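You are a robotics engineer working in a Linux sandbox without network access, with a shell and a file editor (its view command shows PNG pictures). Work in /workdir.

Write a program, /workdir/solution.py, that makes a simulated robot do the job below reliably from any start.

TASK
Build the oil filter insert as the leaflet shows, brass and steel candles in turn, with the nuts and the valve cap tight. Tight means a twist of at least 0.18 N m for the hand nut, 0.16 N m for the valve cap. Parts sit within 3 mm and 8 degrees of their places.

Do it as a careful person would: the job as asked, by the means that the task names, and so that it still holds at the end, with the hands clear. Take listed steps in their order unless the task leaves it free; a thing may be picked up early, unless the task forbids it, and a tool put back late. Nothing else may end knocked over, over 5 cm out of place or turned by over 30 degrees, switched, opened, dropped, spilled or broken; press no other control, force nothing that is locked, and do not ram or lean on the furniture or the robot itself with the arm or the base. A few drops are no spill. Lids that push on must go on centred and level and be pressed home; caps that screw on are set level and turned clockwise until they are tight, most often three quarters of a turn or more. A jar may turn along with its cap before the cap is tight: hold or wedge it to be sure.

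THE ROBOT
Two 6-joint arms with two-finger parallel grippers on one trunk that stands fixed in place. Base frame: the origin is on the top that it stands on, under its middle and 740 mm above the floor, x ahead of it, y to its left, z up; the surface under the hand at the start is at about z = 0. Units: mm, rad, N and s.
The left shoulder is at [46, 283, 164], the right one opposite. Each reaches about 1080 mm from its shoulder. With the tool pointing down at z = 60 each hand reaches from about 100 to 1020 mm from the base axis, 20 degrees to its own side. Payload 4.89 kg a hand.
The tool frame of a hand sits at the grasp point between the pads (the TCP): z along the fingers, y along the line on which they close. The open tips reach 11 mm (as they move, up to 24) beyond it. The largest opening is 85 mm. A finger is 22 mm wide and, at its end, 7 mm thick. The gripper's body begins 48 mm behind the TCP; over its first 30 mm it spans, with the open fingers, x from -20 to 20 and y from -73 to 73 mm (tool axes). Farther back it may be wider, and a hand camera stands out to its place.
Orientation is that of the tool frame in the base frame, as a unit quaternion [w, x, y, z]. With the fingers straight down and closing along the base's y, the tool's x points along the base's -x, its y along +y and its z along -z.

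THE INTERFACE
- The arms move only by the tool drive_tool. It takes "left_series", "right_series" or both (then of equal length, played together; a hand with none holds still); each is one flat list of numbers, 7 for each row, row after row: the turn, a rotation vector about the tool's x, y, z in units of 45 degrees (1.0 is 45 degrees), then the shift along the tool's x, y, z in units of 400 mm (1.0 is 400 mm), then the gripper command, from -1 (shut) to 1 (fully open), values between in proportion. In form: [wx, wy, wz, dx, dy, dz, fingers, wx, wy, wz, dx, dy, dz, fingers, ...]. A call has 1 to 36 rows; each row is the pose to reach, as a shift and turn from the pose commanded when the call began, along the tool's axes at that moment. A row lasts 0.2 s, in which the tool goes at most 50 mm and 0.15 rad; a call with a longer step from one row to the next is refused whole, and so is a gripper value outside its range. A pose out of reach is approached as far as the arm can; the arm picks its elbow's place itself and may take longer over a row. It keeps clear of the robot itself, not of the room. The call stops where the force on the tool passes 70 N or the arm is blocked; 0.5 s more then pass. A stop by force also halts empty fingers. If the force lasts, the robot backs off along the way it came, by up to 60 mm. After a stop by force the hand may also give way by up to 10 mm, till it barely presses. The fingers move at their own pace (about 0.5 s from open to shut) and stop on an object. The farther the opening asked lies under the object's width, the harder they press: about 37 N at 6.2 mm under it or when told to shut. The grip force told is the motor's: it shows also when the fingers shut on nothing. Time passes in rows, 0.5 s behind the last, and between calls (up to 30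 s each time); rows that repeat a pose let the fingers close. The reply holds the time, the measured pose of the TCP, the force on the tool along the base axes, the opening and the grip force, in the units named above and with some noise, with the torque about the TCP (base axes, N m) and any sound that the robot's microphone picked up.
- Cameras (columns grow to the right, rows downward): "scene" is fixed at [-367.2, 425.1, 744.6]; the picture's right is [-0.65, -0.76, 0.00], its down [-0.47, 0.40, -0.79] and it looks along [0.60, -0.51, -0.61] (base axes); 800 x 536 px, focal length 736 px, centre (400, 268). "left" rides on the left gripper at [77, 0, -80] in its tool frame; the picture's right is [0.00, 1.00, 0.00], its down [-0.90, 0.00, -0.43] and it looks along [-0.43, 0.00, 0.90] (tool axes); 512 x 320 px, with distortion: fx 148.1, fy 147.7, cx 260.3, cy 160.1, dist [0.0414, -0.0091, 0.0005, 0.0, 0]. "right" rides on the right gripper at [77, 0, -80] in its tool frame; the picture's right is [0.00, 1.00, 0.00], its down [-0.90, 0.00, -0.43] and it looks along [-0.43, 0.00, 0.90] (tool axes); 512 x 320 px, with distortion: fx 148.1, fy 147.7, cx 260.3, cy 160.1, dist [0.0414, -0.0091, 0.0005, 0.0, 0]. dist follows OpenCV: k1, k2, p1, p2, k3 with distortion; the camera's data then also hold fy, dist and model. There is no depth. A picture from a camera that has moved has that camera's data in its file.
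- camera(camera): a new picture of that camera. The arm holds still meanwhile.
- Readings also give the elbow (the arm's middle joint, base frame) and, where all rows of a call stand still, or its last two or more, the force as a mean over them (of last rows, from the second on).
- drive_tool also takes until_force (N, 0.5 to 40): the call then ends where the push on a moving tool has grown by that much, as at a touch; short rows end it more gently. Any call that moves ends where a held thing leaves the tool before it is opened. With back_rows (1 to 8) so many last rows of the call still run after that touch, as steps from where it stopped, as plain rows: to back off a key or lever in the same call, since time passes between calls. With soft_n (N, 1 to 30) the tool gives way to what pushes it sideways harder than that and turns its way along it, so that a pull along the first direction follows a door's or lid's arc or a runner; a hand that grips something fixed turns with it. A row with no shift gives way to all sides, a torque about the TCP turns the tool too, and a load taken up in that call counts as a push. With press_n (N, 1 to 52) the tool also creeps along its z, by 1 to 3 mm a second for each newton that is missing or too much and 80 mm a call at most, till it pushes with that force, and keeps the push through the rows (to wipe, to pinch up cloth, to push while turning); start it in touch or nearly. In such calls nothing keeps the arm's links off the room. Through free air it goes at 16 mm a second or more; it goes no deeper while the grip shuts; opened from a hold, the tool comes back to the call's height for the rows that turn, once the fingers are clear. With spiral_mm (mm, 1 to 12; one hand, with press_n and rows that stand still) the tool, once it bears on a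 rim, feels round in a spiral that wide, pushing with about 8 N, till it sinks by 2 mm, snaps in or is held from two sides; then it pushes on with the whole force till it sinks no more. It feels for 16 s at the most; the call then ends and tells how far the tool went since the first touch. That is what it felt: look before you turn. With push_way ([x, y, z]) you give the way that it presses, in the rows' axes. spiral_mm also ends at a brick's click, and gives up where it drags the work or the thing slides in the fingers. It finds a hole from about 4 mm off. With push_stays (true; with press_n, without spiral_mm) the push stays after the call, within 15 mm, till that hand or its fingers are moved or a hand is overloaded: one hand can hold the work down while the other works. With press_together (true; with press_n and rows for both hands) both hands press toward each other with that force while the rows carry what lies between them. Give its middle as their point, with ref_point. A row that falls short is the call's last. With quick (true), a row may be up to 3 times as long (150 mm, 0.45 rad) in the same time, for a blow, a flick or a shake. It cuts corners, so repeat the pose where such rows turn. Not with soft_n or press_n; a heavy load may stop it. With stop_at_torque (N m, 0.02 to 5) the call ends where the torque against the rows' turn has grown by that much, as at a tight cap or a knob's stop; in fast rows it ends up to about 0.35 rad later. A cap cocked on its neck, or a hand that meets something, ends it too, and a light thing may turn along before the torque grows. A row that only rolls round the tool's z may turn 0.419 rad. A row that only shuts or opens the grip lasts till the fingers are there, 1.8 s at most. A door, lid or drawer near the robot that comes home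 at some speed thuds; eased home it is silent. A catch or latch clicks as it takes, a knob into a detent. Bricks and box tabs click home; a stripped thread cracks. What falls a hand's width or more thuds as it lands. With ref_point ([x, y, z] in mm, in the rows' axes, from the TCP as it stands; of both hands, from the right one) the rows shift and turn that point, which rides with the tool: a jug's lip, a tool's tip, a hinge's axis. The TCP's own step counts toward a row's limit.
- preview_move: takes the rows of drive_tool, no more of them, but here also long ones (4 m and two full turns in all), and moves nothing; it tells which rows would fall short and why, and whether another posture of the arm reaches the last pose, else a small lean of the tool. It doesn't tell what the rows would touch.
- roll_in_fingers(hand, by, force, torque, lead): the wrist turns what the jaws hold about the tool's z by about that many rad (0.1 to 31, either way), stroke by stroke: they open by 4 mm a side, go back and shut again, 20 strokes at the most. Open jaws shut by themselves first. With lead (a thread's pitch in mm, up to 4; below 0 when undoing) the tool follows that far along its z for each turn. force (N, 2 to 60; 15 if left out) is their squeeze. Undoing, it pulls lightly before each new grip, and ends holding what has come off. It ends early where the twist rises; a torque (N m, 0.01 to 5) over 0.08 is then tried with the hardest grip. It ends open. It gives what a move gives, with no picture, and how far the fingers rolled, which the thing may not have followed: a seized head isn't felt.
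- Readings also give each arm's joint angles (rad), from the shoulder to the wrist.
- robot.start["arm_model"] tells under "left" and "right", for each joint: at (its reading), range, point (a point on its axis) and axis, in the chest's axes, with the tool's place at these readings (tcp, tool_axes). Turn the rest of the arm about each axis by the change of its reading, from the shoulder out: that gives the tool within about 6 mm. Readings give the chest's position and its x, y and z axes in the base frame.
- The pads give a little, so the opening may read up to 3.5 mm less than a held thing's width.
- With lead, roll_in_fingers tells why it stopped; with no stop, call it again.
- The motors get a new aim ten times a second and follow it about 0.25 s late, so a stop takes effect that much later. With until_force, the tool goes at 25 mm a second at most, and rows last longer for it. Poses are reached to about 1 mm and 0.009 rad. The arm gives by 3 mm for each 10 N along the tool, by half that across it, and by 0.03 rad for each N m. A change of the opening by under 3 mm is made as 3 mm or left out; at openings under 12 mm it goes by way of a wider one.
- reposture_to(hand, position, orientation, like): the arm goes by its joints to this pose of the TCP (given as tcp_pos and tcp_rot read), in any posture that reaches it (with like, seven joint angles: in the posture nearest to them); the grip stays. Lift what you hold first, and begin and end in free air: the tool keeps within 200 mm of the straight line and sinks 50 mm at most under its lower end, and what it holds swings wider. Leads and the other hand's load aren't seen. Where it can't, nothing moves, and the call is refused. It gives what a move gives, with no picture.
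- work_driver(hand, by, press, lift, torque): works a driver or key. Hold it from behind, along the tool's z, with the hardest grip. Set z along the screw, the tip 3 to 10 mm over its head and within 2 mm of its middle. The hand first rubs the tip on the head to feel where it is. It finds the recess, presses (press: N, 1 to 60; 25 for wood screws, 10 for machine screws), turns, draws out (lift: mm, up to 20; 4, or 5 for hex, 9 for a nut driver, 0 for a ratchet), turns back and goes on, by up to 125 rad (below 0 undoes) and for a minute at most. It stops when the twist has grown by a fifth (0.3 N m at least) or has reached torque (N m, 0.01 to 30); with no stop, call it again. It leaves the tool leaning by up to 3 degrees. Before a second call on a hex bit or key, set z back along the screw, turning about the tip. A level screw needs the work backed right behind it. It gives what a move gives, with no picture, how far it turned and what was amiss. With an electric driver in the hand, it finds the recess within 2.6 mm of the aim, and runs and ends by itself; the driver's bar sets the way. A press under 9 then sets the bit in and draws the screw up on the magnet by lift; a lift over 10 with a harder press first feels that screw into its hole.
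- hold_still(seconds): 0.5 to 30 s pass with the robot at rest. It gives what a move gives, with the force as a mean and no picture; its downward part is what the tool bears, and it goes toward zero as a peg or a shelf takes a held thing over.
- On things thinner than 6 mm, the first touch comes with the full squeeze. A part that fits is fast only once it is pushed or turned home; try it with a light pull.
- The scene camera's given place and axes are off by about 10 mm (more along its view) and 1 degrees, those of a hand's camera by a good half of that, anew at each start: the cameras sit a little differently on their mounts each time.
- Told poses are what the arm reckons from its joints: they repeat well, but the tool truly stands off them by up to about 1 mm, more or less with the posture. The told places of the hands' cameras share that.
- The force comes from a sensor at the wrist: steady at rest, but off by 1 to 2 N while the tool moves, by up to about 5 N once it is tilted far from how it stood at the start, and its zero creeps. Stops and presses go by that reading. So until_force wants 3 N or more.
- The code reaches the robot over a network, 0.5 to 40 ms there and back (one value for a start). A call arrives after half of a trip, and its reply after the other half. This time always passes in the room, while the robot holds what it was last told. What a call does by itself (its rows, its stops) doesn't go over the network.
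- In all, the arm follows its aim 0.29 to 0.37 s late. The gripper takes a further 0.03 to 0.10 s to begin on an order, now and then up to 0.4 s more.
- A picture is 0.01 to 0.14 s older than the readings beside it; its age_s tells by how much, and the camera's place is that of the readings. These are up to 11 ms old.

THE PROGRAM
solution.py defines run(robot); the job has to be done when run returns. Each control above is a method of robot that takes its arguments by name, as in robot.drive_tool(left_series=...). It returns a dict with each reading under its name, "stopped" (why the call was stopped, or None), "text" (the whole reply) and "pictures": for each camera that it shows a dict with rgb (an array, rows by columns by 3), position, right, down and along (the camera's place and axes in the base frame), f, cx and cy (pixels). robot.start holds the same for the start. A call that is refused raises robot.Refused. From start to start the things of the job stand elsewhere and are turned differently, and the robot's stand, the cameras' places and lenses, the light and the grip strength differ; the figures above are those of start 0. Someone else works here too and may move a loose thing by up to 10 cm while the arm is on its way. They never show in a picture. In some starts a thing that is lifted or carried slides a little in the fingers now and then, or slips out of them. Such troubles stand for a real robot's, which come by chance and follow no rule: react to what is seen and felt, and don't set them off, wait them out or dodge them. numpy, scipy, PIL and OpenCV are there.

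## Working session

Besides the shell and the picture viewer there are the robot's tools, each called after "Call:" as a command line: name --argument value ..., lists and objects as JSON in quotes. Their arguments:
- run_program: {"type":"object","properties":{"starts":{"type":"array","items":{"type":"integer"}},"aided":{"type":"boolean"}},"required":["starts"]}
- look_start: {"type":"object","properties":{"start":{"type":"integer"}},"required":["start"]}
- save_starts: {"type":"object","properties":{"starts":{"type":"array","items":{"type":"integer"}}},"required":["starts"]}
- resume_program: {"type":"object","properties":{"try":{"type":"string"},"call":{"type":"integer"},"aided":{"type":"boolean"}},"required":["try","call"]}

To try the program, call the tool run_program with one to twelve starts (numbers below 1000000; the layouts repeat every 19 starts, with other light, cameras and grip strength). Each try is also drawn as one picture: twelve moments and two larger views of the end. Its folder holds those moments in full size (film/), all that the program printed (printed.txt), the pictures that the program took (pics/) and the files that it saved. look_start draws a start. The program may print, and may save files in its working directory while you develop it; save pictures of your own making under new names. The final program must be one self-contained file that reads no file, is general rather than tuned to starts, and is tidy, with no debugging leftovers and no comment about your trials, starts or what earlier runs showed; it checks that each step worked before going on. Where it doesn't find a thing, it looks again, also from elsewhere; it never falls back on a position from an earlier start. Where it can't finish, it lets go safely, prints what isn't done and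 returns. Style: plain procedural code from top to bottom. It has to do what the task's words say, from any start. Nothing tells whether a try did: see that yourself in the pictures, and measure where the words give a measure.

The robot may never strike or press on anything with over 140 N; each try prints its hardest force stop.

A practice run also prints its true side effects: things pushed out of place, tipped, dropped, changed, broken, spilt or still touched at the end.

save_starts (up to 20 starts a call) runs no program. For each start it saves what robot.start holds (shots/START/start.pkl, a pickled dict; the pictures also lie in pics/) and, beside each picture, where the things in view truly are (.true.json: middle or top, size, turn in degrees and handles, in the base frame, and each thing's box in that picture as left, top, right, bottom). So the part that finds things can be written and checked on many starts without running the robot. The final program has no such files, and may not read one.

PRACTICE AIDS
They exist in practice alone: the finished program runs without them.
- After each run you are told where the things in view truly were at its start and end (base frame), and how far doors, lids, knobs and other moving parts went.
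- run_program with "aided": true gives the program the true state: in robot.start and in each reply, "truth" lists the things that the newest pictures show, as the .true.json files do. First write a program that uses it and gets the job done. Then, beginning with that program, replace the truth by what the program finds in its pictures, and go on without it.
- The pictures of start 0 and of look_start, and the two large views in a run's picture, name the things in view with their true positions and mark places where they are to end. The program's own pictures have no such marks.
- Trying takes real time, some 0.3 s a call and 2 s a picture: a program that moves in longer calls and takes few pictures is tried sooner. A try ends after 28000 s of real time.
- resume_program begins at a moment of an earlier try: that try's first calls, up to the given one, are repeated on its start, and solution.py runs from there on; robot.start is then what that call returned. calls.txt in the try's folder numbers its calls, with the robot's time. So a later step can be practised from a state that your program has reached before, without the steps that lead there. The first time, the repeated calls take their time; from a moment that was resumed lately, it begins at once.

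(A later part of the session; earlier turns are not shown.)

View /workdir/runs/047_start98/film.png

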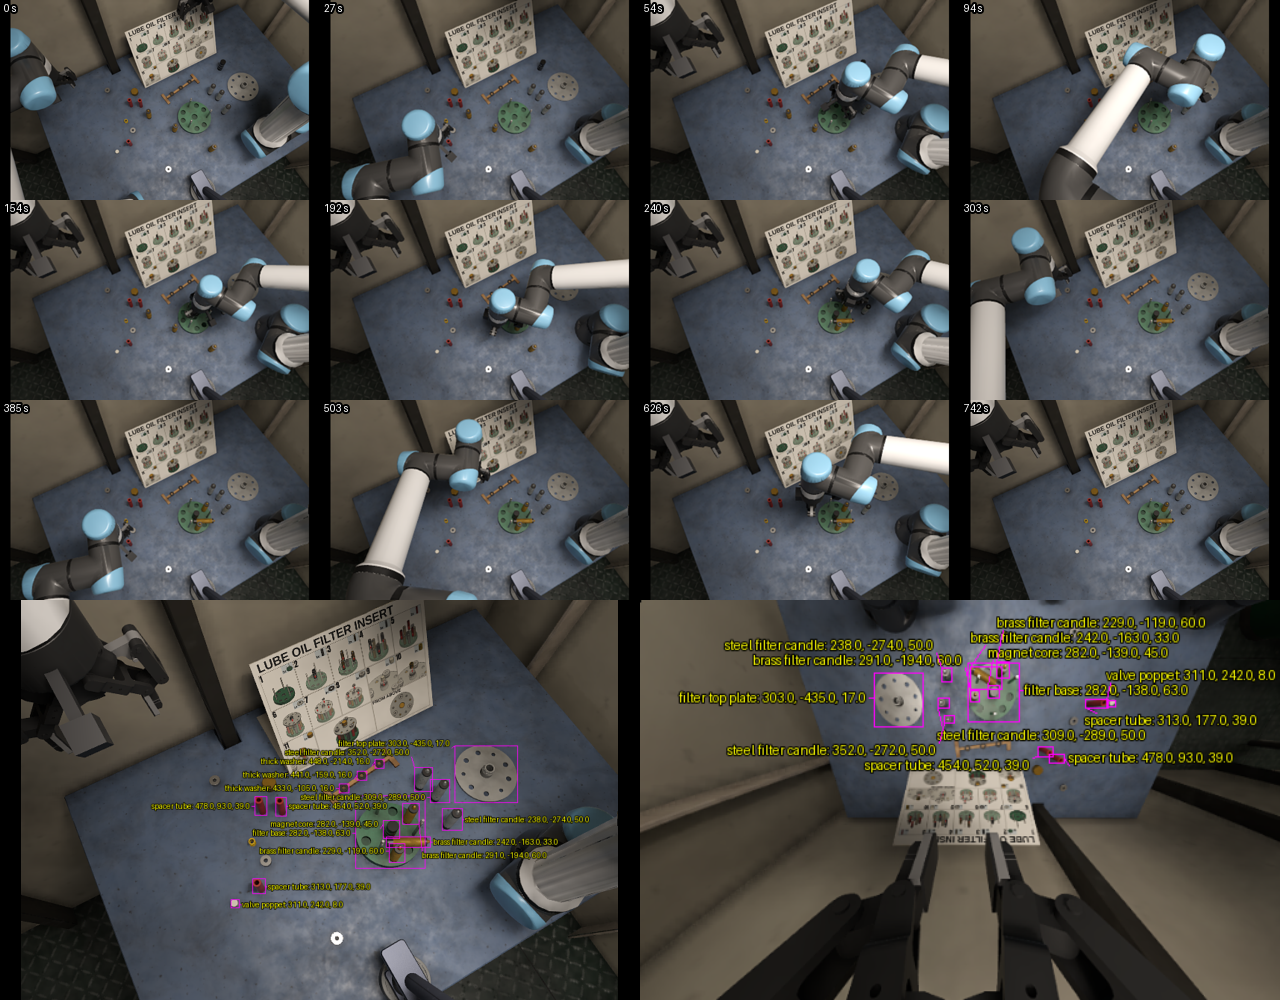

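View /workdir/runs/047_start100/film.png

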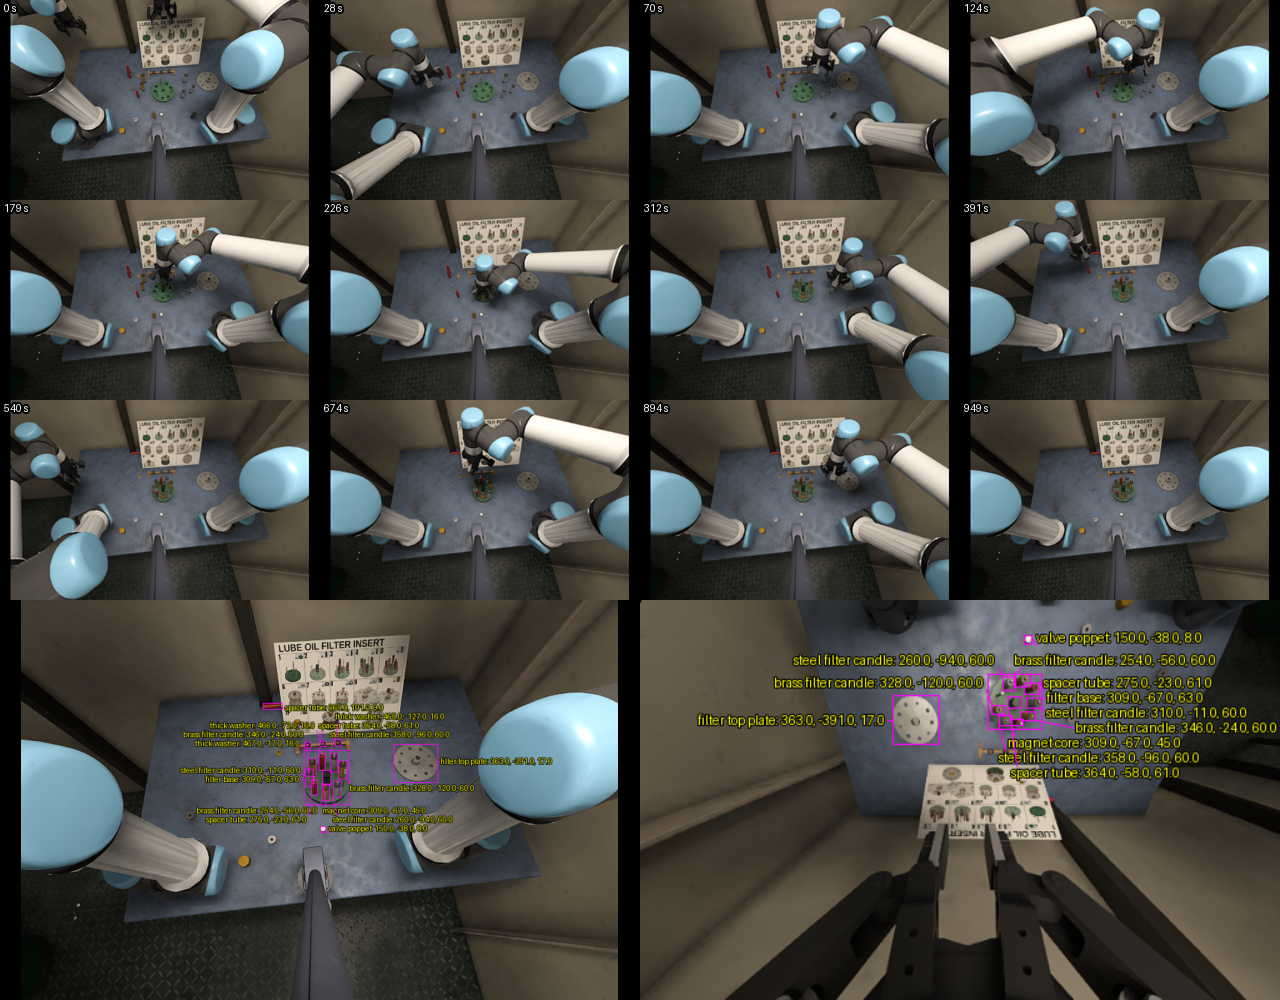

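```bash
cd /workdir && cat src/10_head.py src/20_camera.py src/30_base.py
```

```text
"""Build the lube oil filter insert of the leaflet with two arms, guided by the hand cameras and by touch.

Lengths are in mm, forces in N and yaws in degrees, all in the base frame unless a name says otherwise.
"""
from functools import lru_cache
from itertools import islice, product

import cv2
import numpy as np
from scipy.optimize import least_squares
from scipy.spatial.transform import Rotation

SIDE = {"left": 1.0, "right": -1.0}
OTHER = {"left": "right", "right": "left"}

# A hand camera's usual place and its right, down and along axes in the tool frame.
CAMERA_AT = np.array([77.0, 0.0, -80.0])
CAMERA_AXES = Rotation.from_euler("zy", (90, -25.5), degrees=True).as_matrix()

# The filter's base and top plate.
RIM, DECK, RING, STUD_TOP = 76.0, 22.0, 56.0, 127.0
PLATE, PLATE_TOP, STUD_HOLE, TIP_HOLE = 6.2, 106.2, 4.65, 6.25
TABLE = np.array([365.0, 610.0])        # half the table's depth and width, as far as they are searched
TINT = np.array([-0.11, 0.0, 0.16])     # the table's red, green and blue over its green, as logarithms
SURE, FAINT = 0.40, 0.17    # a sighting counts from the first score on; from the second on, it earns a close look
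RAISING = 55        # the hand's lean as it takes a lying part in order to stand it up
NEAR_EDGE = -515.0  # the table's right edge, with the wall beyond it, is never nearer than this
SAFE = 150.0        # nothing of the job stands higher than this
# The camera mast and the feet of both arms, as upright cylinders: x, y, radius, foot and top.
TRUNK = [(0, 0, 50, 0, 70), (45, 0, 35, 0, 115), (-20, 0, 30, 0, 600), (60, 420, 88, 0, 40), (60, -420, 88, 0, 40)]

# The loose parts: how many there are, the outer radius, the full height, the height of the top face, how far the
# fingers reach down over that face, and the height at which the part rests. "rings" are the circles on the face.
# "edges" are all circles that show: height, radius, and whether the near half (1), the far half (-1) or all (0).
# "under" are those that show from the foot's side, for the short parts that have a right way up.
# "mouth" is the height of the part's foot where it meets its socket or stud, "seat" where it is home, and "deep"
# how far the fingers can push it where that is less: to the start of its thread, or till they touch the neck.
CANDLE = dict(count=3, radius=11.0, height=100.0, face=89.5, grip=20.0, rest=0.0, mouth=22.0, seat=10.0, rings=(10.9,),
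              edges=((1, 10.6, 1), (13.4, 11, 1), (85, 11, 1), (90.2, 10.5, -1), (90.7, 5, 1)))
KINDS = {
    "plate": dict(count=1, radius=76.0, height=34.0, face=6.0, grip=-2.5, rest=0.0, mouth=127.0, seat=100.0,
                  rings=(76.2,), edges=((PLATE, 76.1, 0), (34, 8.45, 0))),
    "magnet": dict(count=1, radius=13.0, height=70.0, face=70.0, grip=22.0, rest=0.0, mouth=22.0, seat=10.0,
                   rings=(12.7,), edges=((1.5, 13, 1), (69, 12.7, 0))),
    "brass candle": CANDLE,
    "steel candle": CANDLE,
    "spacer": dict(count=3, radius=9.0, height=78.0, face=78.0, grip=22.0, rest=0.0, mouth=127.0, seat=22.0,
                   rings=(8.8, 4.3), edges=((1, 8.9, 1), (78, 8.9, -1), (77.7, 4.5, 0))),
    "washer": dict(count=3, radius=11.0, height=4.0, face=4.0, grip=5.0, rest=14.0, mouth=127.0, seat=106.0,
                   deep=107.5, rings=(11.0, 4.2), edges=((1.5, 11, 1), (3.3, 10.9, -1), (3.2, 4.8, 0))),
    "nut": dict(count=3, radius=13.0, height=14.0, face=14.0, grip=11.0, rest=0.0, mouth=127.0, seat=110.0,
                deep=118.0, pitch=1.25, turns=6, tight=0.18, rings=(12.7, 4.1),
                edges=((3.2, 13, 1), (14, 12.8, 0), (13.6, 4, 0)),
                under=((0, 4, 0), (0, 9.5, 0), (3.5, 12.9, 0), (14, 13, 1))),
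    "poppet": dict(count=1, radius=8.0, height=16.0, face=16.0, grip=7.0, rest=0.0, mouth=134.0, seat=106.0,
                   deep=125.0, rings=(8.0,), edges=((2.7, 7.9, 1), (16, 7.75, 0)),
                   under=((0, 5.5, 0), (2.7, 8, -1), (16, 7.75, 1))),
    "spring": dict(count=1, radius=8.0, height=20.0, face=20.0, grip=8.0, rest=0.0, mouth=134.0, seat=122.0,
                   rings=(7.8, 4.8), edges=((1.5, 8, 1), (20, 7.8, -1), (20.8, 5, 0))),
    "cap": dict(count=1, radius=16.8, height=24.0, face=24.0, grip=16.0, rest=0.0, mouth=142.0, seat=120.0,
                deep=127.0, pitch=1.5, turns=3, tight=0.16, rings=(16.0,), edges=((0, 16.8, 1), (23.5, 16.3, -1)),
                under=((0, 12.6, 0), (0, 16.3, -1), (23.5, 16.6, 1))),
}

# The leaflet's order. The angles count anticlockwise from a stud; None is the middle.
STEPS = [("magnet", None)]
for part_kind, first in (("brass candle", 40), ("steel candle", 80), ("spacer", 0)):
    STEPS += [(part_kind, first + 120 * k) for k in range(3)]
STEPS += [("plate", None)] + [(part_kind, 120 * k) for part_kind in ("washer", "nut") for k in range(3)]
STEPS += [("poppet", None), ("spring", None), ("cap", None)]

now = {}            # the newest readings
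aim = {}            # each hand's commanded place, axes, yaw and opening
# Till they are seen, the table's right edge counts as near and the leaflet as wide as the table.
job = {"base": None, "loose": [], "built": [], "rack": [], "failed": [], "hand": None, "shunned": None, "held": None,
       "blank": [], "sweeps": 0, "edge": NEAR_EDGE, "leaflet": (np.array([510.0, 0.0]), 0, 999)}
calibration = {hand: np.zeros(6) for hand in SIDE}   # each camera's offset from its usual pose: mm and 0.01 rad
camera_casts = {hand: [] for hand in SIDE}


def ramp(value, low, high):
    """0 at low, 1 at high and beyond."""
    return np.clip((value - low) / (high - low), 0, 1)


def heading(degrees):
    return np.array([np.cos(np.radians(degrees)), np.sin(np.radians(degrees))])


def upright(yaw):
    """Tool axes with the fingers straight down; the camera looks along the yaw."""
    cos, sin = heading(yaw)
    return np.array([[-cos, -sin, 0], [-sin, cos, 0], [0, 0, -1.0]])


def tool_pose(hand):
    w, x, y, z = now[hand + "_tcp_rot"]
    return np.array(now[hand + "_tcp_pos"], float), Rotation.from_quat([x, y, z, w]).as_matrix()


def fingertip(width):
    """How far the tips reach beyond the TCP at an opening."""
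    return np.interp(width, (0, 17, 25, 34, 51, 70, 85), (24.3, 24.1, 23.7, 23.0, 20.7, 16.2, 10.8))


def gripper_boxes(width):
    """The pads, finger links and palm as convex bodies: their corners in the tool frame."""
    tip, half = fingertip(width), width / 2
    levels = [((tip, 11, half, half + 7.5), (tip - 38, 11, half, half + 9)),
              ((tip - 20, 7, half + 5, half + 9), (tip - 45, 9, half + 2, half + 22)),
              ((tip - 38, 14, half - 1, half + 16), (-48, 20, 0.3 * half + 10, 0.3 * half + 60)),
              ((-48, 20, 0, 0.3 * half + 60), (-70, 20, 0, 0.3 * half + 60))]
    return [np.array([(sx * depth, side * y, z) for z, depth, *ys in level for y in ys for sx in (-1, 1)])
            for level in levels for side in (-1, 1)]

# ---------------------------------------------------------------- pictures

def make_view(hand, picture, width):
    """Turn a hand camera's picture into a view: the tool's pose, the lens, and the pixels that the gripper leaves free."""
    u, _, vt = np.linalg.svd(np.array([picture["right"], picture["down"], picture["along"]], float).T)
    view = {"hand": hand, "tool": (tool_pose(hand)[0], u @ vt @ CAMERA_AXES.T), "width": width,
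            "lens": (picture["f"], picture.get("fy", picture["f"]), picture["cx"], picture["cy"]),
            "dist": picture.get("dist", [0] * 5)}
    mask_gripper(view, picture["rgb"].shape[:2])
    develop(view, picture["rgb"].astype(np.float32))
    return view


def develop(view, rgb):
    """Give a view its colours, balanced on the table in the camera's first pictures, and its tones for finding edges."""
    casts = camera_casts[view["hand"]]
    if len(casts) < 7:
        spots = np.insert(make_grid((330, 0), (180, 400), 8).reshape(-1, 2), 2, 0, axis=1)
        pixels = project(view, spots)
        colours = np.log(sample(rgb, pixels)[sample(view["free"], pixels) > 0.99] + 8)
        if len(colours) > 100:
            casts.append(np.median(colours - colours[:, 1:2], 0))
    gain = TINT - np.median(casts or [TINT], 0)
    balanced = (cv2.GaussianBlur(rgb, (0, 0), 0.6) + 8) * np.exp(gain - gain.min()) - 8
    view["rgb"] = balanced.clip(0, 255).round().astype(np.uint8)
    view["tone"] = cv2.GaussianBlur(16 * np.sqrt(rgb + 10), (0, 0), 0.5)


def mask_gripper(view, size):
    free = np.zeros(size, np.uint8)
    free[3:-3, 3:-3] = 1
    place, axes = view["tool"]
    for box in gripper_boxes(view["width"]):
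        corners = project(view, place + box @ axes.T)
        cv2.fillConvexPoly(free, cv2.convexHull(np.clip(corners, -2000, 2000).round().astype(np.int32)), 0)
    view["free"] = cv2.erode(free, np.ones((3, 3), np.uint8)).astype(np.float32)


def eye(view):
    """The camera's true place and axes: its usual mounting on the tool, corrected by the calibration."""
    tool, tool_axes = view["tool"]
    place, axes = tool + tool_axes @ CAMERA_AT, tool_axes @ CAMERA_AXES
    shift = view.get("trial", calibration[view["hand"]])
    return place + axes @ shift[:3], axes @ cv2.Rodrigues(shift[3:] / 100)[0]


def project(view, points):
    place, axes = eye(view)
    q = (points - place) @ axes
    depth = np.maximum(q[..., 2], 1.0)
    x, y = q[..., 0] / depth, q[..., 1] / depth
    k1, k2, p1, p2, k3 = view["dist"]
    fx, fy, cx, cy = view["lens"]
    r2 = np.minimum(x * x + y * y, 4.5)
    gain = 1 + r2 * (k1 + r2 * (k2 + r2 * k3))
    return np.stack([fx * (x * gain + 2 * p1 * x * y + p2 * (r2 + 2 * x * x)) + cx,
                     fy * (y * gain + p1 * (r2 + 2 * y * y) + 2 * p2 * x * y) + cy], -1)


def sample(image, pixels, how=cv2.INTER_LINEAR):
    """Image values at a list or a grid of pixels; zero outside the image."""
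    grid = np.clip(pixels, -99, 9999).astype(np.float32)
    if grid.ndim == 2:
        return cv2.remap(image, grid[:, None], None, how)[:, 0]
    return cv2.remap(image, grid, None, how)


def colour_shares(rgb):
    """How red, yellow, wooden, green and blue each pixel is, from 0 to 1, and how light, as a logarithm."""
    r, g, b = (np.log(rgb[..., k] + 8) for k in range(3))
    return {"red": ramp(r - g, 0.4, 0.7), "yellow": ramp(g - b, 0.2, 0.5) * ramp(r - g, -0.1, 0.05),
            "wood": ramp(g - b, 0.1, 0.22) * ramp(g - b, 0.65, 0.5) * ramp(r - g, 0.04, 0.13) * ramp(r - g, 0.45, 0.35),
            "green": ramp(np.minimum(g - r, g - b), 0.04, 0.14), "blue": ramp(b - r, 0.08, 0.24) * ramp(b - g, 0.02, 0.1),
            "light": (r + g) / 2 - 4.5}


# ---------------------------------------------------------------- fitting outlines to edges

def circle(centre, radius, count, axes=np.eye(3)):
    """Points of a circle and their tangents, side by side in one array."""
    angle = np.arange(count) * 2 * np.pi / count
    cos, sin = np.cos(angle)[:, None], np.sin(angle)[:, None]
    return np.hstack([centre + radius * (cos * axes[:, 0] + sin * axes[:, 1]), cos * axes[:, 1] - sin * axes[:, 0]])


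def hidden(points, place, solids):
    """Which points lie behind one of the upright cylinders (x, y, radius, foot, top), seen from a place."""
    behind = np.zeros(len(points), bool)
    ray = place - points
    for x, y, radius, foot, top in solids:
        first = np.maximum((foot - points[:, 2]) / ray[:, 2], 0)
        last = (top - points[:, 2]) / ray[:, 2]
        start = points[:, :2] - (x, y)
        nearest = np.clip(-(start * ray[:, :2]).sum(1) / (ray[:, :2] ** 2).sum(1).clip(1e-9), first, last)
        behind |= (last > first) & (np.hypot(*(start + nearest[:, None] * ray[:, :2]).T) < radius)
    return behind


def find_edges(view, pixels, normals, reach):
    """For each pixel: how far along its normal the best edge lies, and how strong that edge is."""
    steps = np.arange(-reach - 0.75, reach + 0.76, 0.25)
    line = pixels[:, None] + steps[:, None] * normals[:, None]
    aside = 0.8 * normals[:, None, ::-1] * (-1, 1)
    strips = [sample(view["tone"], line + k * aside, cv2.INTER_CUBIC) for k in (-1, 0, 1)]
    tone = sum(strips) / 3
    slope = np.linalg.norm(tone[:, 4:] - tone[:, :-4], axis=2)
    steps = steps[2:-2]
    rows = np.arange(len(pixels))
    best = np.argmax(slope[:, 1:-1] * np.exp(-0.5 * (steps[1:-1] / reach) ** 2), 1) + 1
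    before, peak, after = slope[rows, best - 1], slope[rows, best], slope[rows, best + 1]
    offset = steps[best] + 0.25 * np.clip(0.5 * (before - after) / np.minimum(before - 2 * peak + after, -1e-6), -1, 1)
    across = np.linalg.norm(strips[2][rows, best + 2] - strips[0][rows, best + 2], axis=1) / 1.6
    return offset, peak - across


def fit(views, outline, start, spread, reaches=(3, 2, 1.5, 1.2), solids=()):
    """Move the numbers in start until outline(numbers, view) lies on the edges in the views.

    outline gives points with tangents and a weight for each; spread says how far each number may be off.
    Returns the numbers and the share of the visible outline that found its edge.
    """
    start, spread = np.array(start, float), np.array(spread, float)
    numbers = start.copy()
    loose = np.nonzero(spread)[0]
    stiffness = np.diag((0.5 / spread[loose]) ** 2)
    support = 0.0
    for reach in reaches:
        slopes, offsets, strengths, weights = [], [], [], []
        for view in views:
            line, weight = outline(numbers, view)
            pixels = project(view, line[:, :3])
            tangents = project(view, line[:, :3] + 0.1 * line[:, 3:]) - pixels
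            normals = tangents[:, ::-1] * (-1, 1) / np.linalg.norm(tangents, axis=1, keepdims=True).clip(1e-9)
            weight = weight * (sample(view["free"], pixels) > 0.99) * ~hidden(line[:, :3], eye(view)[0], solids)
            offset, strength = find_edges(view, pixels, normals, reach)
            columns = []
            for k in loose:
                moved = outline(numbers + 0.01 * np.eye(len(numbers))[k], view)[0]
                columns.append(((project(view, moved[:, :3]) - pixels) * normals).sum(1) / 0.01)
            slopes.append(np.stack(columns, 1))
            offsets.append(offset)
            strengths.append(strength)
            weights.append(weight)
        slope, offset, strength, weight = map(np.concatenate, (slopes, offsets, strengths, weights))
        step = np.zeros(len(loose))
        for k in range(8):
            trust = weight * ramp(strength, 2, 14) / (1 + ((offset - slope @ step) / (reach * max(0.2, 0.6 - 0.1 * k))) ** 2)
            step = np.linalg.solve(slope.T @ (slope * trust[:, None]) + stiffness,
                                   slope.T @ (trust * offset) + stiffness @ (start - numbers)[loose])
        numbers[loose] += step
        support = (weight * ramp(strength, 1.5, 5.5) * (abs(offset - slope @ step) < 0.6)).sum() / max(weight.sum(), 12)
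    return numbers, support


# ---------------------------------------------------------------- top-down maps

def make_grid(middle, half, cell):
    xs, ys = (np.arange(m - h, m + h + 0.01, cell) for m, h in zip(middle, np.broadcast_to(half, 2)))
    return np.stack(np.meshgrid(xs, ys, indexing="ij"), -1)


def level_maps(views, grid, height):
    """Lay the views on the level plane at this height and average them.

    Only what truly lies at this height agrees between views. Gives the edge directions (as cosine and sine
    of twice their angle), the lightness and the colour shares.
    """
    cell = grid[1, 0, 0] - grid[0, 0, 0]
    names = ("cos", "sin", "light", "red", "yellow", "wood", "green", "blue")
    total = {name: np.zeros((2, *grid.shape[:2]), np.float32) for name in names}
    for view in views:
        place = eye(view)[0]
        inside = [np.nonzero(abs(axis - at) < 1.5 * (place[2] - height))[0]
                  for axis, at in ((grid[:, 0, 0], place[0]), (grid[0, :, 1], place[1]))]
        if min(map(len, inside)) < 5:
            continue
        window = tuple(slice(index[0], index[-1] + 1) for index in inside)
        points = np.dstack([grid[window], np.full(grid[window].shape[:2], height)]).astype(np.float32)
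        pixels = project(view, points)
        distance = np.linalg.norm(points - place, axis=2)
        weight = (sample(view["free"], pixels) > 0.99) * (200 / distance) ** 2 * ((place[2] - height) / distance) ** 2
        tone, rgb = sample(view["tone"], pixels, cv2.INTER_CUBIC), sample(view["rgb"], pixels).astype(np.float32)
        dx, dy = cv2.Scharr(tone, -1, 0, 1) / 32, cv2.Scharr(tone, -1, 1, 0) / 32
        xx, yy, xy = (dx * dx).sum(2), (dy * dy).sum(2), (dx * dy).sum(2)
        scale = xx + yy + (7 * cell * view["lens"][0] / distance) ** 2
        # Glare bleaches a colour, so it hardly counts for the colour shares.
        unbleached = 0.05 + 0.95 * ramp(rgb[..., 1], 254, 235)
        for name, value in {"cos": (xx - yy) / scale, "sin": 2 * xy / scale, **colour_shares(rgb)}.items():
            share = weight if name in names[:3] else weight * unbleached
            total[name][0][window] += value * share
            total[name][1][window] += share
    return {"cell": cell, **{name: value / (seen + 0.01) for name, (value, seen) in total.items()}}


def ring_score(maps, radius):
    """For each cell: how well a circle of this radius round it lies on edges."""
    half = int(radius / maps["cell"]) + 3
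    x, y = np.mgrid[-half:half + 1, -half:half + 1] * maps["cell"]
    ring = np.exp(-0.5 * ((np.hypot(x, y) - radius) / (0.6 * maps["cell"])) ** 2)
    twice = 2 * np.arctan2(y, x)
    return sum(cv2.filter2D(maps[name], -1, (ring * wave(twice) / ring.sum()).astype(np.float32),
                            borderType=cv2.BORDER_CONSTANT) for name, wave in (("cos", np.cos), ("sin", np.sin)))


def band_mean(maps, name, inner, outer):
    """For each cell: the mean of a map between two radii round it."""
    half = int(outer / maps["cell"]) + 1
    radius = np.hypot(*np.mgrid[-half:half + 1, -half:half + 1]) * maps["cell"]
    band = ((radius >= inner) & (radius <= outer)).astype(np.float32)
    return cv2.filter2D(maps[name], -1, band / band.sum(), borderType=cv2.BORDER_REPLICATE)


def best_cell(score, grid):
    index = np.unravel_index(np.argmax(score), score.shape)
    return grid[index], float(score[index])

# ---------------------------------------------------------------- the base and the cameras' calibration

def on_ring(pose, degrees):
    """The place on the ring of studs and sockets that lies so far round from the first stud."""
    return pose[:2] + RING * heading(pose[2] + degrees)


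def base_outline(pose, view=None):
    """The base's rim, socket rims and stud tops; pose is x, y and the yaw of a stud."""
    rings = [circle(np.r_[pose[:2], DECK], RIM, 100), circle(np.r_[pose[:2], DECK], 13.4, 24)]
    for degrees in range(0, 360, 40):
        if degrees % 120:
            rings.append(circle(np.r_[on_ring(pose, degrees), DECK], 11.25, 24))
        else:
            rings.append(circle(np.r_[on_ring(pose, degrees), STUD_TOP], 2.85, 14))
    line = np.vstack(rings)
    return line, np.ones(len(line))


def pattern_yaw(score, grid, middle, radius, places):
    """The yaw, from 0 to 120, at which holes at these angles on a ring round the middle score best."""
    yaws = np.arange(0, 120, 1.0)
    spots = middle + radius * np.moveaxis(heading(yaws[:, None] + places), 0, -1)
    cells = (spots - grid[0, 0]) / (grid[1, 0, 0] - grid[0, 0, 0])
    return yaws, sample(score, cells[..., ::-1]).mean(1)


def spot_base(views, middle, half):
    """The empty base's pose within a window of the table, and how well it fits."""
    grid = make_grid(middle, np.add(half, RIM + 5), 1.5)
    maps = level_maps(views, grid, DECK)
    place, _ = best_cell(ring_score(maps, RIM) + 2 * band_mean(maps, "green", 0, RIM), grid)
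    yaws, score = pattern_yaw(ring_score(maps, 11.25), grid, place, RING, np.array([40, 80, 160, 200, 280, 320]))
    return fit(views, base_outline, np.r_[place, yaws[np.argmax(score)]], (9, 9, 9), (4, 3, 2, 1.5))


def calibrate(views, rough):
    """Find a hand camera's true mounting from views of the base at several yaws and heights."""
    hand = views[0]["hand"]

    def outline(numbers, view):
        view["trial"] = numbers[3:]
        return base_outline(numbers[:3])

    singles = [spot_base([view], rough, 40)[0] for view in views]
    for pose in singles:
        pose[2] = singles[0][2] + (pose[2] - singles[0][2] + 60) % 120 - 60
    spots = [project(view, base_outline(pose)[0][:, :3]) for view, pose in zip(views, singles)]

    def misses(numbers):
        gaps = [project(view, outline(numbers, view)[0][:, :3]) - spot for view, spot in zip(views, spots)]
        return np.r_[np.ravel(gaps), numbers[3:] * (1, 1, 1, 6, 6, 6)]

    numbers = least_squares(misses, np.r_[np.median(singles, 0), calibration[hand]], loss="soft_l1").x
    numbers, support = fit(views, outline, numbers, (9, 9, 9, 9, 9, 9, 2, 2, 2), (4, 3, 2, 2, 1.5, 1.2, 1.2))
    calibration[hand] = numbers[3:]
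    for view in views:
        del view["trial"]
    return numbers[:3], support
```

```bash
cd /workdir && cat src/40_parts.py
```

```text
# ---------------------------------------------------------------- finding the loose parts

def part_outline(kind, foot, axes, view):
    """The edges of a round part whose foot is here and whose axis is the third of the axes."""
    shape, axis = KINDS[kind], axes[:, 2]
    toward = axes.T @ (eye(view)[0] - foot)
    away, bearing = np.hypot(*toward[:2]), np.arctan2(toward[1], toward[0])
    aslant = away > 2 * shape["radius"]
    under = "under" in shape and toward[2] < shape["face"] / 2 + 0.6 * away
    lines, weights = [], []
    for k, (height, radius, side) in enumerate(shape["edges"] + shape.get("under", ())):
        count = int(14 + 1.6 * radius)
        facing = np.cos(np.arange(count) * 2 * np.pi / count - bearing)
        lines.append(circle(foot + height * axis, radius, count, axes))
        if under != (k >= len(shape["edges"])):
            weights.append(np.zeros(count))
        elif (height - toward[2] if under else toward[2] - height) > 0.3 * away:
            weights.append((side * facing >= 0.3 * abs(side)) * (1.0 if height > 2 or under else 0.5) * (aslant or side < 1))
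        else:
            weights.append((facing >= 0.3) * float(radius > shape["radius"] - 2.8))
    heights = np.arange(3, shape["face"] - 2, 3.0)[:, None]
    flank = np.arccos(shape["radius"] / max(away, shape["radius"]))
    for angle in (bearing - flank, bearing + flank):
        rim = foot + shape["radius"] * axes[:, :2] @ (np.cos(angle), np.sin(angle))
        lines.append(np.hstack([rim + heights * axis, np.tile(axis, (len(heights), 1))]))
        weights.append(np.full(len(heights), 0.7 * aslant))
    return np.vstack(lines), np.concatenate(weights)


def plate_outline(foot, axes):
    """The top plate's rim, its nine holes and the mouth of its neck; the first axis points to a stud hole."""
    face = foot + PLATE * axes[:, 2]
    lines = [circle(face, RIM, 100, axes), circle(foot + KINDS["plate"]["height"] * axes[:, 2], 8.45, 24, axes)]
    for degrees in range(0, 360, 40):
        lines.append(circle(face + RING * axes[:, :2] @ heading(degrees), TIP_HOLE if degrees % 120 else STUD_HOLE, 16, axes))
    line = np.vstack(lines)
    return line, np.ones(len(line))


def spun(yaw):
    return Rotation.from_euler("z", yaw, degrees=True).as_matrix()


def is_short(kind):
    return KINDS[kind]["height"] < 30


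def loose_part(kind, place, rest, way=None, flipped=False):
    """A part that rests at this place and height. If it lies on its side, way is the yaw from its foot to its top.

    Which way up a short part is can be told only from close by; till then it is in doubt.
    """
    doubt = is_short(kind) and kind != "washer" and rest == 0
    return {"kind": kind, "place": place, "rest": rest, "way": way, "flipped": flipped, "doubt": doubt}


def part_pose(part):
    """A loose part's foot and axes."""
    shape, spot = KINDS[part["kind"]], np.r_[part["place"], part["rest"]]
    if part["flipped"]:
        return spot + (0, 0, shape["face"]), np.diag([1.0, -1, -1])
    if part["way"] is None:
        return spot, np.eye(3)
    axes = spun(part["way"])[:, ::-1] * (-1, 1, 1)
    return spot + (0, 0, shape["radius"]) - shape["face"] / 2 * axes[:, 2], axes


def fit_loose(views, part, solids=(), reaches=(2.5, 2, 1.5, 1.2)):
    """The part as the views show it near where it is thought to be, and the support of its outline."""
    def moved(change):
        return {**part, "place": part["place"] + change[:2], "way": None if part["way"] is None else part["way"] + change[2]}

    change, support = fit(views, lambda change, view: part_outline(part["kind"], *part_pose(moved(change)), view),
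                          np.zeros(3), (5, 5, 8 * (part["way"] is not None)), reaches, solids)
    return moved(change), support


def fit_attitude(views, part, solids):
    """The part standing, upside down or lying, whichever suits these close views best, and the support of its outline."""
    kind = part["kind"]
    attitudes = [(None, False), (None, "under" in KINDS[kind])]
    attitudes += [(way, False) for way in range(0, 360, 20) if kind != "washer"]
    places = [part["place"]] + [part["place"] + 8 * heading(degrees) for degrees in range(0, 360, 60)]
    fits = [fit_loose(views, loose_part(kind, place, part["rest"], *attitude), solids, (4, 3, 2, 1.5, 1.2))
            for attitude, place in product(attitudes, places)]
    log("  attitude", kind, np.array([s for _, s in fits[:14]]).reshape(2, 7).max(1), np.array([(p["way"], s) for p, s in sorted(fits[14:], key=lambda f: -f[1])[:3]]).ravel())
    return max(fits, key=lambda found: found[1])


def nearest_views(views, place):
    """The few views that show this spot of the table best."""
    def distance(view):
        spot = np.r_[place, 20]
        return np.linalg.norm(eye(view)[0] - spot) + 999 * (1 - sample(view["free"], project(view, spot[None]))[0])

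    return sorted(views, key=distance)[:5]


def standing_maps(level, kind, rest):
    """For each cell: how well the edges, and how well the colours, suit a part of this kind standing there.

    level gives the top-down maps for a height.
    """
    shape = KINDS[kind]
    radius, face = shape["radius"], level(shape["face"] + rest)
    edges = np.mean([ring_score(face, r) for r in shape["rings"]], 0).clip(0)
    if rest == PLATE_TOP:
        return edges, np.full(edges.shape, 0.5)
    inner = shape["rings"][1] + 1.5 if shape["rings"][1:] else 0
    top = {name: band_mean(face, name, inner, radius - 1.5) for name in ("red", "yellow", "green", "blue", "light")}
    contrast = top["light"] - band_mean(level(0), "light", radius + 6, radius + 20)
    grey = ramp(top["red"] + top["yellow"] + top["green"], 0.7, 0.3)
    colours = ramp(top["blue"], 0.9, 0.5)
    if kind != "plate":
        colours *= ramp(band_mean(level(0), "blue", radius + 6, radius + 20), 0.05, 0.25)
    if kind == "brass candle":
        colours *= ramp(band_mean(level(45), "yellow", 0, 7), 0.2, 0.6)
        colours *= ramp(band_mean(level(75), "yellow", 0, 7), 0.05, 0.2)
    elif kind == "steel candle":
        body = [band_mean(level(45), name, 0, 7) for name in ("red", "yellow", "green", "blue")]
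        colours *= grey * ramp(sum(body[:3]), 0.5, 0.2) * ramp(body[3], 1.0, 0.7)
    elif kind == "magnet":
        body = band_mean(level(30), "light", 0, 9) - band_mean(level(0), "light", 25, 45)
        colours *= grey * ramp(np.minimum(body, contrast), -0.05, -0.3)
    elif kind == "spacer":
        colours *= ramp(top["red"], 0.1, 0.5) * ramp(band_mean(level(45), "red", 0, 6), 0.1, 0.5)
    elif kind == "spring":
        beside = np.maximum(band_mean(face, "yellow", radius + 3, radius + 7), band_mean(level(45), "yellow", 0, 7))
        colours *= ramp(top["yellow"], 0.25, 0.65) * ramp(beside, 0.9, 0.45)
    elif kind == "cap":
        colours *= ramp(top["yellow"] + 0.4 * ramp(contrast, 0.3, 0.7), 0.4, 0.7)
    elif kind == "washer" and rest:
        colours *= ramp(band_mean(face, "wood", 13, 24), 0.02, 0.09) * ramp(top["yellow"] + top["green"], 0.8, 0.4)
    elif kind == "nut":
        colours *= grey * ramp(top["light"] - band_mean(face, "light", 0, 2.5), 0.0, 0.2) * ramp(contrast, -0.7, -0.4)
    elif kind == "poppet":
        solid = band_mean(face, "light", 0, 3) - band_mean(face, "light", 10, 12)
        colours *= grey * ramp(solid, 0.1, 0.45) * ramp(contrast, 0.1, 0.45)
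    else:
        colours *= grey
    return edges, colours


def lying_maps(level, kind, rest):
    """For each cell: how well the edges and the colours suit a part of this kind lying there, and along which yaw."""
    shape, maps = KINDS[kind], level(KINDS[kind]["radius"] + rest)
    spots = make_grid((0, 0), 51, maps["cell"])
    edges, ways = np.zeros((2, *maps["cos"].shape))
    for way in range(0, 180, 5):
        along, aside = abs(spots @ heading(way)) - shape["face"] / 2, abs(spots @ heading(way + 90)) - 1.05 * shape["radius"]
        flanks, ends = np.exp(-0.5 * (aside / 1.3) ** 2) * (along < 0), np.exp(-0.5 * (along / 2) ** 2) * (aside < 0)
        pattern = (0.4 * ends / ends.sum() - 0.7 * flanks / flanks.sum()).astype(np.float32)
        score = cv2.filter2D(np.dstack([maps["cos"], maps["sin"]]) @ heading(2 * way), -1, pattern,
                             borderType=cv2.BORDER_CONSTANT)
        edges, ways = np.maximum(edges, score), np.where(score > edges, way, ways)
    if rest == PLATE_TOP:
        return edges, np.full(edges.shape, 0.5), ways
    body = {name: band_mean(maps, name, 0, shape["radius"] - 2) for name in ("red", "yellow", "green", "blue", "wood")}
    own = {"brass candle": body["yellow"], "spring": body["yellow"], "cap": body["yellow"], "spacer": body["red"]}
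    grey = ramp(body["red"] + body["yellow"] + body["green"] + body["wood"], 0.7, 0.3)
    colours = ramp(own[kind], 0.2, 0.5) if kind in own else grey
    return edges, colours * ramp(body["blue"], 0.9, 0.5) * ramp(band_mean(level(0), "blue", 20, 50), 0.1, 0.4), ways


def sight(views, grid, allowed, wanted):
    """The likeliest spots for each wanted kind, standing or fallen, as parts with a score.

    A short part may also have fallen on the filter's plate.
    """
    level = lru_cache(5)(lambda height: level_maps(views, grid, height))
    on_plate = np.linalg.norm(grid - job["base"][:2], axis=2) < RIM
    on_rack = np.any([np.linalg.norm(grid - spot[:2], axis=2) < 9 for spot in job["rack"]] or [allowed], 0)
    for kind, count in wanted.items():
        shape = KINDS[kind]
        rests = [0.0] + [PLATE_TOP] * (has_plate() and is_short(kind))
        options = [(rest, *standing_maps(level, kind, rest), None) for rest in {shape["rest"], *rests}]
        options += [(rest, *lying_maps(level, kind, rest)) for rest in rests if kind not in ("plate", "washer")]
        for rest, edges, colours, ways in options:
            score = edges * colours * (allowed if rest == 0 else on_plate if rest == PLATE_TOP else on_rack)
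            taken = [solid for solid in filter_solids() + loose_solids() if solid[4] > rest]
            for x, y, radius, _, _ in taken + TRUNK + job["rack"] * (kind != "washer"):
                score[np.hypot(grid[..., 0] - x, grid[..., 1] - y) < radius + shape["radius"] - 4] = 0
            for _ in range(count + 2):
                cell = np.unravel_index(np.argmax(score), score.shape)
                if score[cell] < 0.1:
                    break
                for way in [None] if ways is None else [ways[cell], ways[cell] + 180]:
                    part, support = fit_loose(nearest_views(views, grid[cell]), loose_part(kind, grid[cell], rest, way),
                                              taken, (2, 1.5, 1.2) if way is None else (4, 3, 2, 1.5, 1.2))
                    odds = 0.8 if way is not None and part["doubt"] else 1
                    yield part, odds * np.sqrt(score[cell] * colours[cell] * support)
                score[np.linalg.norm(grid - grid[cell], axis=2) < 20] = 0


def overlap(part, other):
    return any(np.hypot(a[0] - b[0], a[1] - b[1]) < a[2] + b[2] - 5 for a in part_solids(part) for b in part_solids(other))


def table_middle():
    return TABLE + (-60, job["edge"])


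def detect(views, middle, half):
    """Add the missing parts that the views show in a window of the table; the likeliest sighting claims its spot first.

    Gives the faint sightings of short parts, the best first.
    """
    grid, faint = make_grid(middle, np.add(half, 45), 1.5), []
    free = room_gaps(np.insert(grid.reshape(-1, 2), 2, 0, axis=1)).reshape(grid.shape[:2]) > 5
    allowed = (abs(grid - middle) <= half).all(2) & free & (abs(grid - table_middle()) < TABLE).all(2)
    sightings, found = sight(views, grid, allowed, missing()), []
    for part, score in sorted(sightings, key=lambda sighting: (sighting[0]["kind"] != "plate", -sighting[1])):
        if part["kind"] not in missing() or any(overlap(part, other) for other in found):
            continue
        if score > SURE and part["rest"] != PLATE_TOP:
            log("   found", part["kind"], part["place"], part["rest"], part["way"], score)
            found.append(part)
            job["loose"].append(part)
        elif score > FAINT and is_short(part["kind"]):
            log("   faint", part["kind"], part["place"], part["rest"], part["way"], score)
            faint.append(part)
    return faint
```

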